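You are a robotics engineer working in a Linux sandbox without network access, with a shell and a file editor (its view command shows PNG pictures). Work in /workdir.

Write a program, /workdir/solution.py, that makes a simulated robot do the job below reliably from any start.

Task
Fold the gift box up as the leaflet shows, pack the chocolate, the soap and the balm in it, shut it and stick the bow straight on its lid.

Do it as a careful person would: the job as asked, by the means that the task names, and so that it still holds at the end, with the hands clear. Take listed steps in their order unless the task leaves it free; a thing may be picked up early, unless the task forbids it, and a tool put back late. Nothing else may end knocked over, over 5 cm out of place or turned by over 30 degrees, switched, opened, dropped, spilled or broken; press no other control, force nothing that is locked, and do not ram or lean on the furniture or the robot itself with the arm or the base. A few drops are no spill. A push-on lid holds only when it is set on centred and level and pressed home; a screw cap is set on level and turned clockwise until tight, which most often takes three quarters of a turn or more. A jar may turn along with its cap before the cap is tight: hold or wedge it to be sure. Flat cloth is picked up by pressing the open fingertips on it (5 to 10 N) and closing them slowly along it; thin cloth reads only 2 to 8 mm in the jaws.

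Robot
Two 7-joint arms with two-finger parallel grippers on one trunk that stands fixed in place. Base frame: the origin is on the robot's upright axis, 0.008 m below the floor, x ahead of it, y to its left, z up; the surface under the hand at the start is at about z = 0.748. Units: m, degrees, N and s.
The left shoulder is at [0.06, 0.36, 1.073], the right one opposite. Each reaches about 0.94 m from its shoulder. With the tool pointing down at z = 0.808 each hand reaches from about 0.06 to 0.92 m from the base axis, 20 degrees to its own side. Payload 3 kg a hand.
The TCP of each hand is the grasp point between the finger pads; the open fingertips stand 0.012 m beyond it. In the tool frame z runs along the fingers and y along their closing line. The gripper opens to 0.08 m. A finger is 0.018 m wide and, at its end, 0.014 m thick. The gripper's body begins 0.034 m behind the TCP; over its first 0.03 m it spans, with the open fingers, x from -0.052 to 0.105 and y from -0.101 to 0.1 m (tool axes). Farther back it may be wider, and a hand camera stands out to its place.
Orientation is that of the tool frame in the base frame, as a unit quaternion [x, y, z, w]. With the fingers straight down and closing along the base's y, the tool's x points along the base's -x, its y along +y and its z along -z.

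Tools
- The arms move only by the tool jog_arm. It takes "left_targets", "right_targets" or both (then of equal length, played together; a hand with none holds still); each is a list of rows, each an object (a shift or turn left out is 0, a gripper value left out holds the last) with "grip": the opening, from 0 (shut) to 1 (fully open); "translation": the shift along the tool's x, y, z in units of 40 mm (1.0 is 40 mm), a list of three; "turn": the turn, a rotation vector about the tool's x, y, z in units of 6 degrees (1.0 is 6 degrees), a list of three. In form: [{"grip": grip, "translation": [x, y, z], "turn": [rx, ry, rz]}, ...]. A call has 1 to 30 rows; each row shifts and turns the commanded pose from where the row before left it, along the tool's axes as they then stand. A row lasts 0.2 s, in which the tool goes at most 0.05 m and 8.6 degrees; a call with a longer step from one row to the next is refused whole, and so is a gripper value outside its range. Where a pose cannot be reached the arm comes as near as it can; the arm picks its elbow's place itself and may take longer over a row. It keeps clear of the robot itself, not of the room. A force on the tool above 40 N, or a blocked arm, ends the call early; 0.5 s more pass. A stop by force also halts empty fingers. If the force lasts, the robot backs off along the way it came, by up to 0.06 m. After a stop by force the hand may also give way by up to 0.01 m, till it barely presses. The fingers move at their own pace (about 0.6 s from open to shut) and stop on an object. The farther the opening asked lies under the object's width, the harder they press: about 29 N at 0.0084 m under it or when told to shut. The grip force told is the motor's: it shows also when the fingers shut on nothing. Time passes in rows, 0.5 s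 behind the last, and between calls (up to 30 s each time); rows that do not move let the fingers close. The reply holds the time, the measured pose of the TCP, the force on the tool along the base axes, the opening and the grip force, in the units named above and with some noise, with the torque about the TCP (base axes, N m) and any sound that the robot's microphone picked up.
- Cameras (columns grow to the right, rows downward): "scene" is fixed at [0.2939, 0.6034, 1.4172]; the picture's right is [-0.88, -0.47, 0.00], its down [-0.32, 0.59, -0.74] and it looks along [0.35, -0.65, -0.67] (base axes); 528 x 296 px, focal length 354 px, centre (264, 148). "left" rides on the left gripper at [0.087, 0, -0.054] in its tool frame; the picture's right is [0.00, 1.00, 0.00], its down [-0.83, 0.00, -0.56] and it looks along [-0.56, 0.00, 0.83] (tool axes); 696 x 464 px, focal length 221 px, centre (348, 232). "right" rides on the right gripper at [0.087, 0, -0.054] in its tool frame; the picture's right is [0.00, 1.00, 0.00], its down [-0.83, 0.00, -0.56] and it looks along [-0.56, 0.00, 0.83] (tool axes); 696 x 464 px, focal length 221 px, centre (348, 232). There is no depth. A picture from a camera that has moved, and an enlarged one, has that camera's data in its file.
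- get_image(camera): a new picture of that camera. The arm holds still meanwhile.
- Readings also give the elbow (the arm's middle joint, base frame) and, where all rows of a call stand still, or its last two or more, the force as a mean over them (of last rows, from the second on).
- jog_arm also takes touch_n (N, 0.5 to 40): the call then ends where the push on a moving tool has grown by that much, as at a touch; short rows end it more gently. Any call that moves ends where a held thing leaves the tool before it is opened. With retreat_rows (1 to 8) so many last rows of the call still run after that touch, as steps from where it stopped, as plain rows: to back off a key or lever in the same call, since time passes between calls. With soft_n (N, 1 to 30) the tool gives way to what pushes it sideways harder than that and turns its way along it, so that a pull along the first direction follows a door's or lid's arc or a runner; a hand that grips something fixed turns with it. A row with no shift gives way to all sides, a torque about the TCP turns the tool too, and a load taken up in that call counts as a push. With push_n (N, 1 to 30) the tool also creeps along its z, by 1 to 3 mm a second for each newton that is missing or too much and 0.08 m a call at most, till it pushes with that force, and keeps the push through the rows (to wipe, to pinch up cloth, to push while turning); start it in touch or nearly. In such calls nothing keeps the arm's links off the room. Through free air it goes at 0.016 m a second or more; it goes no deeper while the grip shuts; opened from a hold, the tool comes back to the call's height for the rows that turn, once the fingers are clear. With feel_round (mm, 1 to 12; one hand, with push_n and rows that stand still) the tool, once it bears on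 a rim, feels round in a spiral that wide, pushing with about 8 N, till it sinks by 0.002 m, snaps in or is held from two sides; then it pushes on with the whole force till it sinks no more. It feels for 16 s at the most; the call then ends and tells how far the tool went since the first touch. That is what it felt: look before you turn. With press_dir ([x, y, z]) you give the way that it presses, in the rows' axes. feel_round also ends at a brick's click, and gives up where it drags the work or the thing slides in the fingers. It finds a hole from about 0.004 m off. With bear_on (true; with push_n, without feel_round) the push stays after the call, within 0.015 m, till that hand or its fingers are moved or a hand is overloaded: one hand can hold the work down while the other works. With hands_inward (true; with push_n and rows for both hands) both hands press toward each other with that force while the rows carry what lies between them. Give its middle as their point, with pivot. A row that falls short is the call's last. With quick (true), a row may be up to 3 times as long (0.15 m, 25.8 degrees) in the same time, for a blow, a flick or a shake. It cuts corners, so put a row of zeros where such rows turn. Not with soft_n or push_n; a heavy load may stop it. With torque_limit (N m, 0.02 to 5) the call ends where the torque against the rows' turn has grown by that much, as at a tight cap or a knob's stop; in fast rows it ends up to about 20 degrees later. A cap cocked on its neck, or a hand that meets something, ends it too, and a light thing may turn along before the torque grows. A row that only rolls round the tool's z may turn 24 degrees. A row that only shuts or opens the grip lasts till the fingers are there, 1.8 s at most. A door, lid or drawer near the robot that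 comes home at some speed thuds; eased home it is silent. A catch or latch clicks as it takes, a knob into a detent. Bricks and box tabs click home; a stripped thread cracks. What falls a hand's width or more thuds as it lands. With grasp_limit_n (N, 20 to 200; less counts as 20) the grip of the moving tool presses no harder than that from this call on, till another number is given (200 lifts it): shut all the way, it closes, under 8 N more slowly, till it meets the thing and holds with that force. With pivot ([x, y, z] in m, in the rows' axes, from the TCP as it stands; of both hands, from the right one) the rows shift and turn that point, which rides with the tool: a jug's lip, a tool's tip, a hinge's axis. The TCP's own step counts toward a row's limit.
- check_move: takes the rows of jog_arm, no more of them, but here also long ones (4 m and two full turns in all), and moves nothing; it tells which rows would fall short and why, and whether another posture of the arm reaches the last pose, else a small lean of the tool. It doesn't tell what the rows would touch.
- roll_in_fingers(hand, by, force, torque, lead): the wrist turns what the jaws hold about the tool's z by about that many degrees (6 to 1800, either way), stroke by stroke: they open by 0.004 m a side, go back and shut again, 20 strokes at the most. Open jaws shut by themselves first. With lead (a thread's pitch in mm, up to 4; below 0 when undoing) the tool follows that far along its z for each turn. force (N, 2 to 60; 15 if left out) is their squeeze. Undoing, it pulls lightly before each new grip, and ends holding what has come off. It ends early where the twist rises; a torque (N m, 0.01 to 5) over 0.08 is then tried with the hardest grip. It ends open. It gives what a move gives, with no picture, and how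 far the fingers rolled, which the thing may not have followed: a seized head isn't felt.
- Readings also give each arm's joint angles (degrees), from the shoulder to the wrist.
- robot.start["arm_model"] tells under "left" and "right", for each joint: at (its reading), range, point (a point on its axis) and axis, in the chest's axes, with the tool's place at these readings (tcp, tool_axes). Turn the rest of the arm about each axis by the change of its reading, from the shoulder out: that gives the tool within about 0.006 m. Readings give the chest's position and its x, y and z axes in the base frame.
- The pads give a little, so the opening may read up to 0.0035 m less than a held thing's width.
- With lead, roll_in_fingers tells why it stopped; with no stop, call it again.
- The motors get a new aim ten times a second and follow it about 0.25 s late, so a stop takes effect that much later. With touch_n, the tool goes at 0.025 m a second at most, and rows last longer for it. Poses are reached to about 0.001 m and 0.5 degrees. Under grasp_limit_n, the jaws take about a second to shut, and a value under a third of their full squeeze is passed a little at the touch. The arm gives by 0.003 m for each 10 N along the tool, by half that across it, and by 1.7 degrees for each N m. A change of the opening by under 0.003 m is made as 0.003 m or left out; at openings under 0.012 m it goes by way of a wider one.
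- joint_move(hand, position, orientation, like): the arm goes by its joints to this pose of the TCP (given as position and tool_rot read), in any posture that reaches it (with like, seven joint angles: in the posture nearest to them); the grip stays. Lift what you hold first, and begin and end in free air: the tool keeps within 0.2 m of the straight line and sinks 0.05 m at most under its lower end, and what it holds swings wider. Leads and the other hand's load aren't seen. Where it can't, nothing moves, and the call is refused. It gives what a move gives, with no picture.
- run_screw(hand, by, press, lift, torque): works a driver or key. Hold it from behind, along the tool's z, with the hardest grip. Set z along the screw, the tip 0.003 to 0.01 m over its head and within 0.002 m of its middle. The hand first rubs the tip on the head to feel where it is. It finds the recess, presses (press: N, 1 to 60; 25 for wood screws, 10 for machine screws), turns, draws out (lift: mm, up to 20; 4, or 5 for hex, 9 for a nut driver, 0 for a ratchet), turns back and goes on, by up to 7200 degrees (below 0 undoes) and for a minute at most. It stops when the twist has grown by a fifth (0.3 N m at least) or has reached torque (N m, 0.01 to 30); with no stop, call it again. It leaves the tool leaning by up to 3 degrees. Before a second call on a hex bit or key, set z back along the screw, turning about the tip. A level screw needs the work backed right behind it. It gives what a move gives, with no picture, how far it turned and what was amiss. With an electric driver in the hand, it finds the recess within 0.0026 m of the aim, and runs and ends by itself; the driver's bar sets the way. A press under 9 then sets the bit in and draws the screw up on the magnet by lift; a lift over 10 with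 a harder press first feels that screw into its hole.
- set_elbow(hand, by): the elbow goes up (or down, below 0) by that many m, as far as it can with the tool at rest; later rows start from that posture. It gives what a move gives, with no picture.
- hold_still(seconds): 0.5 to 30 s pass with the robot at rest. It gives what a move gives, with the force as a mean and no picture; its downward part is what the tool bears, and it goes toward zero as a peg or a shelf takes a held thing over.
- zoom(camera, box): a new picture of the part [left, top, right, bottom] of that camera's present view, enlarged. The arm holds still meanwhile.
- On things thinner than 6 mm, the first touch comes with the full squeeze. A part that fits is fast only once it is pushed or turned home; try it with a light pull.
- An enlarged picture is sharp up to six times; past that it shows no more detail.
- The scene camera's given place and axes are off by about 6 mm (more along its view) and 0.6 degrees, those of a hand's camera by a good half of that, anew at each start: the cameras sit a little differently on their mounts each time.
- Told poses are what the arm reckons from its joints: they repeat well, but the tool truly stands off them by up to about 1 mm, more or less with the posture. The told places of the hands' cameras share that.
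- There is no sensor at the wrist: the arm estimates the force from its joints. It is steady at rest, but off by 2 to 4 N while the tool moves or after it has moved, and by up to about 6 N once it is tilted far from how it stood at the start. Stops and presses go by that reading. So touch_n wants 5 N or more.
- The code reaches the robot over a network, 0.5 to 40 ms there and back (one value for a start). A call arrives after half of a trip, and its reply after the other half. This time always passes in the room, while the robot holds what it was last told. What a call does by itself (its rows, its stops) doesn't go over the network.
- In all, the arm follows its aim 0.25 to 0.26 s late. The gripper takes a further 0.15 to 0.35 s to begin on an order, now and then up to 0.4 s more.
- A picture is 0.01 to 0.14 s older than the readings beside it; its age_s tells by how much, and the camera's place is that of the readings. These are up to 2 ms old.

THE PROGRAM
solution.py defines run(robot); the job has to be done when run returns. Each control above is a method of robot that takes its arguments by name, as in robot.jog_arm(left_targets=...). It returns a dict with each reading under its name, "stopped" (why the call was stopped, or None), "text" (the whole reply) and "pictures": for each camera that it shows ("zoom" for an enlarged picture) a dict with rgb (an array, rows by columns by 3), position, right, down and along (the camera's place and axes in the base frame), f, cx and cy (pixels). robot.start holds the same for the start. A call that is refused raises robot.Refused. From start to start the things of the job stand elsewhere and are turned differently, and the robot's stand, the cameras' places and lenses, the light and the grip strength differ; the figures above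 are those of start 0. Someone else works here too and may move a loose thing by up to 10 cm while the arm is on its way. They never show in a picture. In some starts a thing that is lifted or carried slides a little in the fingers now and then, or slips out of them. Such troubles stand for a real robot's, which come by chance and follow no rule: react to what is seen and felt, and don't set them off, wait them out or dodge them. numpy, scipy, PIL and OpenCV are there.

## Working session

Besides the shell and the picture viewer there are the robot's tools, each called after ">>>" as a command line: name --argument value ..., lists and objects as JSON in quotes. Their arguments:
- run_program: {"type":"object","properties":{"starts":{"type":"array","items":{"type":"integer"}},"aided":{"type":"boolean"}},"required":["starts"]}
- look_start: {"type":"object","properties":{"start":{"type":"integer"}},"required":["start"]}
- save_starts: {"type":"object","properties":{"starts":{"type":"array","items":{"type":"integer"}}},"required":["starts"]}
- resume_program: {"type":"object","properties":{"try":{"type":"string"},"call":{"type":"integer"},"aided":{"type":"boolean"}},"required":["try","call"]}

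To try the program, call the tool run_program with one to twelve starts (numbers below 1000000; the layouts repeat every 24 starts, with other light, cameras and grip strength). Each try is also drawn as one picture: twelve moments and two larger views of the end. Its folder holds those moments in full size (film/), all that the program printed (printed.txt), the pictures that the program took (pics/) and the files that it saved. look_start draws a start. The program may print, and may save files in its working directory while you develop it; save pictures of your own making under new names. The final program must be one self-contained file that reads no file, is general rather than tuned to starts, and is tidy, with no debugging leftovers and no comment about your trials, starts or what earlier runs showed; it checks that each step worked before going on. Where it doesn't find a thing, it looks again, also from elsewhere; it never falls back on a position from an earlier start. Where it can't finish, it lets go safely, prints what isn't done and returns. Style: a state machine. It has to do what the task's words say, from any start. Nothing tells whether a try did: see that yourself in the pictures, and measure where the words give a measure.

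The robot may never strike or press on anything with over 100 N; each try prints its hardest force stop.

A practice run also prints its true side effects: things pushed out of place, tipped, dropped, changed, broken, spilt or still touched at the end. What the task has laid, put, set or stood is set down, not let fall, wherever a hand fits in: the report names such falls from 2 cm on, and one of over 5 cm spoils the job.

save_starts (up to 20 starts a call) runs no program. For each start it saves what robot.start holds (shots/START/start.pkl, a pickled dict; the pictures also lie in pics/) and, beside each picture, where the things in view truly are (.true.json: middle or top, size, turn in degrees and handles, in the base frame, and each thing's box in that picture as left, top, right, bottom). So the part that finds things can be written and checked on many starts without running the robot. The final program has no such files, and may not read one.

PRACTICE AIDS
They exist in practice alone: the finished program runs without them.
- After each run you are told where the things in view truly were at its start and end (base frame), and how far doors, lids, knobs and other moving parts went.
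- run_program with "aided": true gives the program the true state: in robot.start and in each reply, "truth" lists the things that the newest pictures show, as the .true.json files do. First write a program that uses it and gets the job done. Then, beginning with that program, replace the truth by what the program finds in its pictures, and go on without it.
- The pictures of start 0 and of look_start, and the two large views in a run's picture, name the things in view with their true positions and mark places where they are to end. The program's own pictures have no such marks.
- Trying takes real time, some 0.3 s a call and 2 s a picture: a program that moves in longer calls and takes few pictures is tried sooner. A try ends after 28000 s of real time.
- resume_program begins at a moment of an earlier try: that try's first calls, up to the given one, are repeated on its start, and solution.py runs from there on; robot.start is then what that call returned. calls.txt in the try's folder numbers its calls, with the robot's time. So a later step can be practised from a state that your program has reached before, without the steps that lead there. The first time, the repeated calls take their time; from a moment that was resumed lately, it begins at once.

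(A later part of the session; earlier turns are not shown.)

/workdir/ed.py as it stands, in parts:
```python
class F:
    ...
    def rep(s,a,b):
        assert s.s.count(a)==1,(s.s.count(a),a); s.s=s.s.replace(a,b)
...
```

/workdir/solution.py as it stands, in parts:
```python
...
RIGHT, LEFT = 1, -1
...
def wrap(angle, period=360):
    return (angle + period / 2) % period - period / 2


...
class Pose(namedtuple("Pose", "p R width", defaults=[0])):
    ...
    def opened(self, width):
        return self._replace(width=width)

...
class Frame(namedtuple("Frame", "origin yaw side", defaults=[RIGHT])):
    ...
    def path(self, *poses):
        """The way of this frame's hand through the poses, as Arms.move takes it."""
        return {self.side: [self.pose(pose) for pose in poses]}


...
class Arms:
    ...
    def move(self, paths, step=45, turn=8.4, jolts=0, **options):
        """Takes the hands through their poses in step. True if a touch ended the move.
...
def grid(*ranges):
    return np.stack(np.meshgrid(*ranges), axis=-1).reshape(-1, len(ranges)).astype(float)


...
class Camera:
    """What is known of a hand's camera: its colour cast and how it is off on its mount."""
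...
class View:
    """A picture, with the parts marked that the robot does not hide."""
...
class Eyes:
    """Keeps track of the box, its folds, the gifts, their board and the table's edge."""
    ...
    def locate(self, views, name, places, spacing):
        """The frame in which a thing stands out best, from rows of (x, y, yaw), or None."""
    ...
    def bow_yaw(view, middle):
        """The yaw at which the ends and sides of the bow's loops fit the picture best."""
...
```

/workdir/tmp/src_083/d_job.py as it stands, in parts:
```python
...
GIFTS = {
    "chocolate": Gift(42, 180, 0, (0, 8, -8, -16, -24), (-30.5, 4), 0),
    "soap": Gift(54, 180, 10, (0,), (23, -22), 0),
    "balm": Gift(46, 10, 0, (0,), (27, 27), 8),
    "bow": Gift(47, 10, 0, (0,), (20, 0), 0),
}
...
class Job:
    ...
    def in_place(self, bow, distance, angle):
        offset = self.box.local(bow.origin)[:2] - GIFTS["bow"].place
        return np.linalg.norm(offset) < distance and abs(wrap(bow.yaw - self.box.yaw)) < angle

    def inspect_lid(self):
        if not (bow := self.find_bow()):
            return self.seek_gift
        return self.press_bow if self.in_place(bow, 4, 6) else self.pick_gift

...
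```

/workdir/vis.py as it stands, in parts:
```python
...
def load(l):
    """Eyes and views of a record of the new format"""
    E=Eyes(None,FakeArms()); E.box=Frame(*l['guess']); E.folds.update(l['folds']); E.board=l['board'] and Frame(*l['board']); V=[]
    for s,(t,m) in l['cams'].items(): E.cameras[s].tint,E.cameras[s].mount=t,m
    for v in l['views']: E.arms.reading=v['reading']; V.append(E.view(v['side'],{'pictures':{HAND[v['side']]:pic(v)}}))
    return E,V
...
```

```bash
cd /workdir && sed -n 1230,1535p solution.py
```

```text
        self.go(side, grip, step=3)
        self.eyes.box = self.box.moved(-side * distance)
        self.go(side, grip, step=4)
        self.go(side, free)
        self.go(side, free.shifted(z=80))

    def begin_packing(self):
        self.shift_to(LEFT, CLEAR)
        self.prepare(RIGHT, "upright", UPRIGHT)
        return self.inspect_box

    def inspect_box(self):
        """Sees whether the gift whose turn it is lies in the box."""
        self.overview()
        view = self.eyes.look(LEFT, RIGHT, folds={"lid": 61})[1]
        before, self.covered = self.covered, self.eyes.covered(view)
        seen = self.eyes.find_gift([view], self.todo[0], self.box.origin, 80)
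        if seen or self.covered > before + 500:
            del self.todo[0]
            self.eyes.strictness = 1.0
        return self.fold_wings if self.todo == ["bow"] else self.seek_gift

    def seek_gift(self):
        """Looks for the next gift over its board, then on the table round about."""
        eyes, board = self.eyes, self.eyes.board.origin
        between = (board + self.box.point(X * 60)) / 2
        for spot in (board, between, board - X * 100, board - Y * 150):
            self.arms.move(self.box._replace(origin=spot).path(Pose(vec(0, -20, 190), UPRIGHT, 80)))
            views = [eyes.view(RIGHT)]
            seen = [name for name in self.todo if eyes.find_gift(views, name, spot, 160)]
            if self.todo[0] in seen:
                # A gift that is hemmed in waits till its neighbour is packed.
                free = [name for name in seen if self.grasp(name, self.box).gap > 0]
                self.todo.sort(key=lambda name: (name == "bow", name not in free))
                return self.pick_gift
        if eyes.strictness < 0.65:
            raise Setback(f"the {self.todo[0]} is nowhere to be seen")
        eyes.strictness -= 0.1
        return self.inspect_lid if self.todo[0] == "bow" else self.inspect_box

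    def make_room(self):
        """The right hand slides the box away from the next gift."""
        distance = self.grasp(self.todo[0], self.box).overlap + 10
        self.shift_to(LEFT, CLEAR + X * distance / 2)
        self.push_box(RIGHT, distance)
        return self.inspect_box if self.todo[0] != "bow" else self.inspect_lid

    def pick_gift(self):
        name = self.todo[0]
        grasp = self.grasp(name, self.box)
        last = grasp.frame
        if grasp.overlap > 0 and not self.eyes.over_box(last.origin):
            return self.make_room
        for height in (90, 190):
            self.arms.move(last.path(Pose(Z * height, self.stance(last), 80)))
            if seen := self.eyes.find_gift([self.eyes.view(RIGHT)], name, last.origin, 110):
                break
        grasp = self.grasp(name, self.box)
        frame, wide, R = grasp.frame, grasp.opening, self.stance(grasp.frame)
        if not seen or np.linalg.norm(frame.origin - last.origin) > 10:
            return self.seek_gift
        self.arms.move(frame.path(Pose(Z * 90, R, wide), Pose(Z * 40, R, wide)))
        touched = self.arms.move(frame.path(Pose(Z * 17, R, wide)), touch_n=8, step=3)
        height = frame.local(self.arms.pose(RIGHT).p)[2] + touched
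        if height > 23:
            raise Setback(f"the fingers met something beside the {name}")
        self.arms.move(frame.path(Pose(Z * height, R)), grasp_limit_n=20)
        self.check_held(name)
        self.taken = frame
        if grasp.pull:
            return self.bring_near
        self.arms.move(frame.path(Pose(Z * 90, R)))
        self.check_held(name)
        return self.bring_back

    def bring_near(self):
        """Lays a far gift down where the upright hand can take it."""
        frame, grasp = self.taken, self.grasp(self.todo[0], self.box)
        far = Pose(frame.local(self.arms.aim[RIGHT].p), self.stance(frame))
        near = far.shifted(v=-grasp.pull)
        self.arms.move(frame.path(far.shifted(z=12), near.shifted(z=12)), step=15)
        self.check_held(self.todo[0])
        self.arms.move(frame.path(near), touch_n=8, step=3)
        self.taken, hand = None, self.arms.aim[RIGHT].opened(grasp.opening)
        self.arms.move({RIGHT: [hand]})
        self.arms.move({RIGHT: [hand.shifted(z=70)]}, grasp_limit_n=200)
        return self.seek_gift

    def bring_back(self):
        """If need be, the left hand slides the box back within the right hand's reach."""
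        if distance := self.overreach():
            self.shift_to(RIGHT, vec(210 + distance, -10, 95))
            self.prepare(LEFT, "upright", UPRIGHT)
            self.push_box(LEFT, distance + 10)
            self.shift_to(LEFT, vec(110, -10, 190))
            self.eyes.look(LEFT)
            self.shift_to(LEFT, CLEAR)
        return self.lay_bow if self.todo == ["bow"] else self.pack_gift

    def pack_gift(self):
        name = self.todo[0]
        gift = GIFTS[name]
        offset = self.taken.local(self.eyes.gifts[name].origin)
        u, v = gift.place - offset[:2]
        low = Pose(vec(u, v, 29 + gift.lean / 4), rot(X, gift.lean) @ UPRIGHT)
        above = low._replace(p=vec(u, min(v, -10), 95))
        beside = low._replace(p=vec(np.clip(self.where(RIGHT)[0], 200, 245), -10, 95))
        self.go(RIGHT, beside, above, step=30)
        self.check_held(name)
        self.go(RIGHT, low.shifted(z=26), low, step=5, touch_n=10, jolts=1)
        if self.where(RIGHT)[2] > 58:
            raise Setback(f"the {name} caught on the box's rim")
        self.taken, width = None, self.arms.width(RIGHT) + 5
        self.arms.move({RIGHT: [self.arms.aim[RIGHT].opened(width)]}, jolts=2)
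        self.go(RIGHT, low.shifted(z=26).opened(width), above.opened(width), grasp_limit_n=200)
        return self.inspect_box

    # ------------------------------------------------------------------------------- the lid

    def fold_wings(self):
        self.fallback = self.fold_wings
        for side in HAND:
            self.prepare(side, "wing", wing_pinch(60, 0).R)
        loose = ["lid", ("wing", LEFT), ("wing", RIGHT)]
        self.eyes.look(LEFT, RIGHT, folds={name: self.eyes.folds[name] for name in loose})
        lid = self.eyes.folds["lid"]
        pinch = {side: self.box.of(side).pose(wing_pinch(lid, self.eyes.folds["wing", side]))
                 for side in HAND}
        self.arms.move({side: [pinch[side].backed(60).opened(60)] for side in HAND})
        self.arms.move({side: [pinch[side].opened(60)] for side in HAND}, step=30)
        self.arms.move({side: [pinch[side]] for side in HAND})
        self.check_pinch(LEFT, RIGHT)
        self.both(wing_pinch(50, 10))
        for side, rest in ((RIGHT, 28), (LEFT, 52)):
            self.eyes.folds["wing", side] = 52
            self.go(side, *[wing_pinch(50, angle) for angle in np.linspace(25, 100, 6)])
            self.arms.wait(4)
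            self.check_pinch(LEFT, RIGHT)
            self.go(side, *[wing_pinch(50, angle) for angle in np.linspace(85, rest, 4)])
        rest, self.eyes.folds["lid"] = wing_pinch(68, 52), 68
        self.both(rest)
        self.both(rest.opened(30))
        self.both(rest.backed(50).opened(30), Pose(vec(240, 20, 200), leaning(45), 30))
        return self.insert_wings

    def insert_wings(self):
        """Both hands hold the wings in and lower the lid till they are caught in the box."""
        self.fallback = self.insert_wings
        for side in HAND:
            self.prepare(side, "nip", wing_nip(66, 0).R)
        self.eyes.look(LEFT, RIGHT, folds={"lid": self.eyes.folds["lid"]})
        lid = self.eyes.folds["lid"]
        if lid > 122:
            return self.shut_lid
        self.both(wing_nip(lid, 180, 0, 8), wing_nip(lid, 128, 20, 8))
        self.both(wing_nip(lid, 100, gap=8), wing_nip(lid, 77, gap=8), step=8)
        self.both(wing_nip(lid, 69), step=8)
        for shares in np.linspace(1 / 9, 1, 9).reshape(3, 3):
            self.both(*[wing_nip(lid + (140 - lid) * share, 69) for share in shares], step=10)
        self.eyes.folds.update({"lid": 138, ("wing", LEFT): 88, ("wing", RIGHT): 88})
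        self.both(wing_nip(140, 97), step=6)
        self.both(wing_nip(150, 97), wing_nip(162, 97), step=10)
        self.arms.wait(6)
        self.both(*[wing_nip(angle, 97) for angle in (150, 138, 122)], step=10)
        self.both(wing_nip(118, 170))
        return self.shut_lid

    def shut_lid(self):
        """The left hand props the box; the right one tucks the flap in and presses the lid home."""
        self.prepare(LEFT, "prop", back_prop().R)
        self.prepare(RIGHT, "cup", lid_press(180).R)
        self.eyes.look(LEFT, RIGHT, folds={"lid": self.eyes.folds["lid"], "tuck": 60})
        lid = self.eyes.folds["lid"]
        if lid < 122:
            raise Setback("the lid sprang open")
        self.go(LEFT, back_prop().shifted(150, 30, 110), back_prop().shifted(40, 30, 10),
                back_prop(70))
        self.go(LEFT, back_prop(), step=5)
        cup = tuck_cup(lid, 57, 36, 76)
        self.go(RIGHT, cup.shifted(150, -60, 60), cup.shifted(z=40))
        for stage in ((lid, 57, 36, 76), (lid + 1, 75, 36, 76), (lid + 2, 95, 36, 76),
                      (lid + 3, 113, 36, 60), (max(lid + 4, 144), 113, 35), (151, 113, 32),
                      (158, 110, 28)):
            self.go(RIGHT, tuck_cup(*stage), step=12)
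        self.go(RIGHT, lid_press(158), step=10)
        for angle in (168, 176, 180, 182):
            touched = self.go(RIGHT, lid_press(angle), touch_n=12)
            if touched:
                break
        self.arms.wait(6)
        short = self.where(RIGHT)[2] - lid_press(180).p[2]
        self.go(RIGHT, lid_press(angle - 10), step=4)
        self.go(RIGHT, lid_press(172).shifted(z=90), lid_press(172).shifted(u=220, z=90))
        self.go(LEFT, back_prop(90), back_prop(90).shifted(150, 0, 110))
        self.go(LEFT, Pose(vec(260, -40, 120), back_prop().R, 80))
        flaps = {"tuck": 90, ("wing", LEFT): 88, ("wing", RIGHT): 88}
        self.eyes.look(LEFT, RIGHT, folds={"lid": 180} | flaps)
        if short > 4 or self.eyes.folds["lid"] < 170 or min(map(self.eyes.folds.get, flaps)) < 72:
            raise Setback("the lid is not shut")
        self.eyes.folds.update({"lid": 180} | flaps)
        return self.begin_bow

    # ------------------------------------------------------------------------------- the bow

    def begin_bow(self):
        self.fallback = self.begin_bow
        self.shift_to(LEFT, CLEAR)
        self.prepare(RIGHT, "upright", UPRIGHT)
        return self.inspect_lid

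    def find_bow(self):
        """The bow's frame if it is on the lid."""
        self.overview()
        return self.eyes.find_gift(self.eyes.look(LEFT, RIGHT), "bow", self.box.origin, 80)

    def in_place(self, bow, distance, angle):
        offset = self.box.local(bow.origin)[:2] - GIFTS["bow"].place
        return np.linalg.norm(offset) < distance and abs(wrap(bow.yaw - self.box.yaw)) < angle

    def inspect_lid(self):
        if not (bow := self.find_bow()):
            return self.seek_gift
        return self.press_bow if self.in_place(bow, 4, 6) else self.pick_gift

    def lay_bow(self):
        turn = rot(Z, self.taken.yaw - self.eyes.gifts["bow"].yaw)
        place = Pose(vec(*GIFTS["bow"].place, 0), turn @ UPRIGHT)
        above = place.shifted(z=110)
        self.go(RIGHT, above._replace(R=UPRIGHT), above, place.shifted(z=88), step=30)
        self.check_held("bow")
        self.go(RIGHT, place.shifted(z=72), touch_n=6, step=2.5)
        self.taken = None
        self.arms.move({RIGHT: [self.arms.aim[RIGHT].opened(65)]})
        self.go(RIGHT, above.opened(65), grasp_limit_n=200)
        return self.inspect_lid

    def press_bow(self):
        """Shut fingers press the bow onto the lid."""
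        place = Pose(vec(*GIFTS["bow"].place, 0), UPRIGHT)
        self.go(RIGHT, place.shifted(z=130), place.shifted(z=105))
        idle = self.arms.force(RIGHT)
        self.go(RIGHT, place.shifted(z=84), step=2.5, jolts=1)
        self.arms.wait(4)
        push = (self.arms.force(RIGHT) - idle)[2]
        self.go(RIGHT, place.shifted(z=105), step=5)
        bow = self.find_bow()
        if push < 8 or not bow or not self.in_place(bow, 6, 12):
            raise Setback("the bow was not pressed on in its place")
        self.shift_to(RIGHT, CLEAR)
        return None

    # ------------------------------------------------------------------------------ setbacks

    def let_go(self):
        """Sets down what the hands hold, opens them and draws them clear of the box."""
        taken, lifted = self.taken, self.lifted
        self.taken = self.lifted = self.held = None
        self.arms.resume()
        if taken and self.holds(self.todo[0]):
            self.shift_to(RIGHT, self.where(RIGHT) * (1, 1, 0) + Z * 110)
            down = Pose(Z * 17, self.stance(taken))
            self.arms.move(taken.path(down.shifted(z=90), down.shifted(z=20)), step=30)
            self.arms.move(taken.path(down), touch_n=8, step=3)
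        if lifted:
            self.eyes.box = lifted
            self.withdraw(RIGHT)
            self.go(LEFT, front_pinch(15).shifted(z=50), front_pinch(15), step=20)
        for side in sorted(HAND, key=lambda side: 0.8 < self.arms.width(side) < 3.5):
            self.withdraw(side)
        return self.fallback

    def withdraw(self, side):
        hand = self.arms.aim[side].opened(self.arms.width(side) + 12)
        self.arms.move({side: [hand]}, grasp_limit_n=200, jolts=1)
        if np.linalg.norm(self.where(side) - CLEAR) > 100:
            self.arms.move({side: [hand.backed(60)]}, step=15, jolts=1)
            self.shift_to(side, self.where(side) * (1, 1, 0) + (10, -10, CLEAR[2]))
            self.shift_to(side, CLEAR)

    def undone(self):
        """What is left of the job, in words."""
        steps = ["fold the box", *[f"pack the {name}" for name in self.todo[:-1]],
                 "shut the lid", "stick the bow on"]
        if self.fallback == self.begin_bow:
            return steps[-1]
        folded = self.fallback in (self.begin_packing, self.fold_wings, self.insert_wings)
        return ", ".join(steps[folded:])


def run(robot):
    job = Job(robot)
    state, visits, setbacks, beaten = job.survey, Counter(), Counter(), False
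    while state:
        step = state.__name__, job.side, len(job.todo)
        visits[step] += 1
        try:
            following = state()
        except (Setback, robot.Refused) as setback:
            print(f"{state.__name__}: {setback}")
            setbacks[step] += 1
            following = job.let_go
        if beaten:
            print("Not done:", job.undone())
            return
        beaten = following and (setbacks[step] > 3 or visits[step] > 12)
        state = job.let_go if beaten else following
```

```bash
cd /workdir && ls runs/083_start2735; tail -32 runs/083_start2735/calls.txt | cut -c1-200; ls runs/083_start2735/pics | tail -12
```

```text
calls.txt
film
film.png
pics
printed.txt
solution.py
311 530.1 s get_image
312 532.5 s jog_arm
313 533.6 s jog_arm
314 535.7 s joint_move
315 537.6 s jog_arm
316 537.6 s get_image
317 537.7 s get_image
318 540.1 s jog_arm
319 540.1 s get_image
320 541.5 s jog_arm
321 541.5 s get_image
322 543.2 s jog_arm
323 543.2 s get_image
324 544.8 s jog_arm
325 547.0 s jog_arm
326 548.9 s jog_arm
327 549.8 s jog_arm
328 555.8 s jog_arm
329 557.9 s jog_arm
330 559.0 s jog_arm
331 559.7 s jog_arm
332 563.6 s jog_arm
333 563.6 s get_image
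334 563.6 s get_image
335 565.7 s jog_arm
336 568.0 s jog_arm
337 572.5 s hold_still
338 574.0 s jog_arm
339 575.4 s jog_arm
340 575.5 s get_image
341 575.5 s get_image
342 577.9 s jog_arm
364_right.json
364_right.png
366_right.json
366_right.png
377_left.json
377_left.png
378_right.json
378_right.png
384_left.json
384_left.png
385_right.json
385_right.png
```

```bash
cd /workdir && cat > tmp/bowev.py <<'E'
import sys,glob,json,numpy as np,cv2
sys.path.insert(0,'/workdir')
import solution as S
T={124:((725,-194,764,-105),(560,134,816,-88),(555,241,563,69)),125:((731,-152,752,-80),(569,101,804,-85),(557,207,575,35)),
126:((772,-310,757,-97),(564,12,809,-87),(556,118,569,-54)),127:((735,-143,763,-94),(566,116,815,-80),(546,222,576,53)),
128:((692,-276,761,-113),(559,67,812,-87),(555,174,561,2)),129:((703,-185,756,-92),(565,77,808,-87),(557,183,569,11)),
130:((714,-142,766,-83),(566,117,818,-84),(554,222,574,51)),131:((750,-189,756,-81),(563,73,808,-84),(551,179,570,8)),
132:((763,-218,763,-87),(557,56,815,-90),(556,163,558,-9)),133:((752,-172,762,-96),(563,143,814,-87),(558,249,568,77)),
2735:((702,-124,766,95),(611,111,817,-80),(605,217,617,45)),1064:((792,-280,768,-113),(608,69,820,-84),(595,175,618,4))}
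def est(f,t):
    j=json.load(open(f)); j['rgb']=cv2.imread(f[:-4]+'png')[...,::-1]
    v=S.View(S.Camera(),j,[])
    e=S.Eyes(None,None); z=t[2]-11.5
    e.level=lambda p: np.full(len(p),z); e.strictness=.3
    st=np.arange(-15,16,5)
    fr=e.locate([v],'bow',S.grid(st+t[0],st+t[1],[0]),5)
    return S.wrap(e.bow_yaw(v,fr.origin)) if fr else np.nan
for s,(a,b,w) in T.items():
    fs=sorted(glob.glob(f'runs/083_start{s}/pics/*_right.json'))
    by=np.degrees(np.arctan2(w[3]-w[1],w[2]-w[0]))
    print(s,'board true',a[3],'est',est(fs[-4],a),est(fs[-3],a),'| lid true',b[3],'est',est(fs[-2],b),est(fs[-1],b),'box %.1f'%by)
E
python3 tmp/bowev.py
```

```text
124 board true -105 est -104.0 -104.0 | lid true -88 est -88.0 -88.0 box -87.3
125 board true -80 est -82.0 -80.0 | lid true -85 est -86.0 -84.0 box -84.0
126 board true -97 est -96.0 -96.0 | lid true -87 est -86.0 -86.0 box -85.7
127 board true -94 est -94.0 -92.0 | lid true -80 est -80.0 -80.0 box -79.9
128 board true -113 est -114.0 -114.0 | lid true -87 est -86.0 -86.0 box -88.0
129 board true -92 est -94.0 -92.0 | lid true -87 est -88.0 -88.0 box -86.0
130 board true -83 est -82.0 -84.0 | lid true -84 est -84.0 -84.0 box -83.3
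131 board true -81 est -82.0 -82.0 | lid true -84 est -84.0 -84.0 box -83.7
132 board true -87 est -86.0 -88.0 | lid true -90 est -90.0 -90.0 box -89.3
133 board true -96 est -96.0 -96.0 | lid true -87 est -86.0 -86.0 box -86.7
2735 board true 95 est 96.0 96.0 | lid true -80 est -80.0 -80.0 box -86.0
1064 board true -113 est -114.0 -112.0 | lid true -84 est -82.0 -84.0 box -82.3
```

```bash
cd /workdir && grep -n "in_place\|self.covered = 0\|def lay_bow" src/d_job.py; grep -n "range(0, 360, 2)" src/b_eyes.py
cat > tmp/e1.py <<'E'
import sys; sys.path.insert(0,'/workdir')
from ed import F
with F('b_eyes') as f:
    f.rep("np.arange(-2, 3) + middle[1], range(0, 360, 2))","np.arange(-2, 3) + middle[1], range(360))")
with F('d_job') as f:
    f.rep("""        self.todo = list(GIFTS)
""","""        self.bow_laid = 0               # how often the bow has been laid on the lid
        self.todo = list(GIFTS)
""")
    f.rep("""    def inspect_lid(self):
""","""    def inspect_lid(self):
        \"\"\"A bow that lies askew is laid again, with a little more allowance each time.\"\"\"
""")
    f.rep("""        return self.press_bow if self.in_place(bow, 4, 6) else self.pick_gift
""","""        allowance = np.clip(2 + 2 * self.bow_laid, 4, 10)
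        return self.press_bow if self.in_place(bow, 4, allowance) else self.pick_gift
""")
    f.rep("""        self.taken = None
        self.arms.move({RIGHT: [self.arms.aim[RIGHT].opened(65)]})
""","""        self.taken = None
        self.bow_laid += 1
        self.arms.move({RIGHT: [self.arms.aim[RIGHT].opened(65)]})
""")
E
python3 tmp/e1.py && python3 build.py final && cp solution.py tmp/solution_final_085.py && python3 tmp/bowev.py
# throwaway variant: first lay is 8 degrees off
sed -i 's/turn = rot(Z, self.taken.yaw - self.eyes.gifts\["bow"\].yaw)/turn = rot(Z, self.taken.yaw - self.eyes.gifts["bow"].yaw + 8 * (self.bow_laid == 0)); print("lay", self.bow_laid)/' solution.py; diff solution.py tmp/solution_final_085.py
```

```text
34:        self.covered = 0                # the area of the box's floor that is covered by gifts
739:    def in_place(self, bow, distance, angle):
746:        return self.press_bow if self.in_place(bow, 4, 6) else self.pick_gift
748:    def lay_bow(self):
774:        if push < 8 or not bow or not self.in_place(bow, 6, 12):
431:        places = grid(np.arange(-2, 3) + middle[0], np.arange(-2, 3) + middle[1], range(0, 360, 2))
124 board true -105 est -105.0 -104.0 | lid true -88 est -89.0 -88.0 box -87.3
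125 board true -80 est -81.0 -81.0 | lid true -85 est -85.0 -85.0 box -84.0
126 board true -97 est -96.0 -96.0 | lid true -87 est -87.0 -87.0 box -85.7
127 board true -94 est -93.0 -93.0 | lid true -80 est -80.0 -80.0 box -79.9
128 board true -113 est -114.0 -113.0 | lid true -87 est -87.0 -87.0 box -88.0
129 board true -92 est -94.0 -92.0 | lid true -87 est -87.0 -87.0 box -86.0
130 board true -83 est -82.0 -83.0 | lid true -84 est -84.0 -84.0 box -83.3
131 board true -81 est -81.0 -81.0 | lid true -84 est -85.0 -85.0 box -83.7
132 board true -87 est -87.0 -87.0 | lid true -90 est -90.0 -90.0 box -89.3
133 board true -96 est -96.0 -96.0 | lid true -87 est -87.0 -86.0 box -86.7
2735 board true 95 est 95.0 95.0 | lid true -80 est -80.0 -80.0 box -86.0
1064 board true -113 est -114.0 -112.0 | lid true -84 est -83.0 -83.0 box -82.3
1458c1458
<         turn = rot(Z, self.taken.yaw - self.eyes.gifts["bow"].yaw + 8 * (self.bow_laid == 0)); print("lay", self.bow_laid)
---
>         turn = rot(Z, self.taken.yaw - self.eyes.gifts["bow"].yaw)
```

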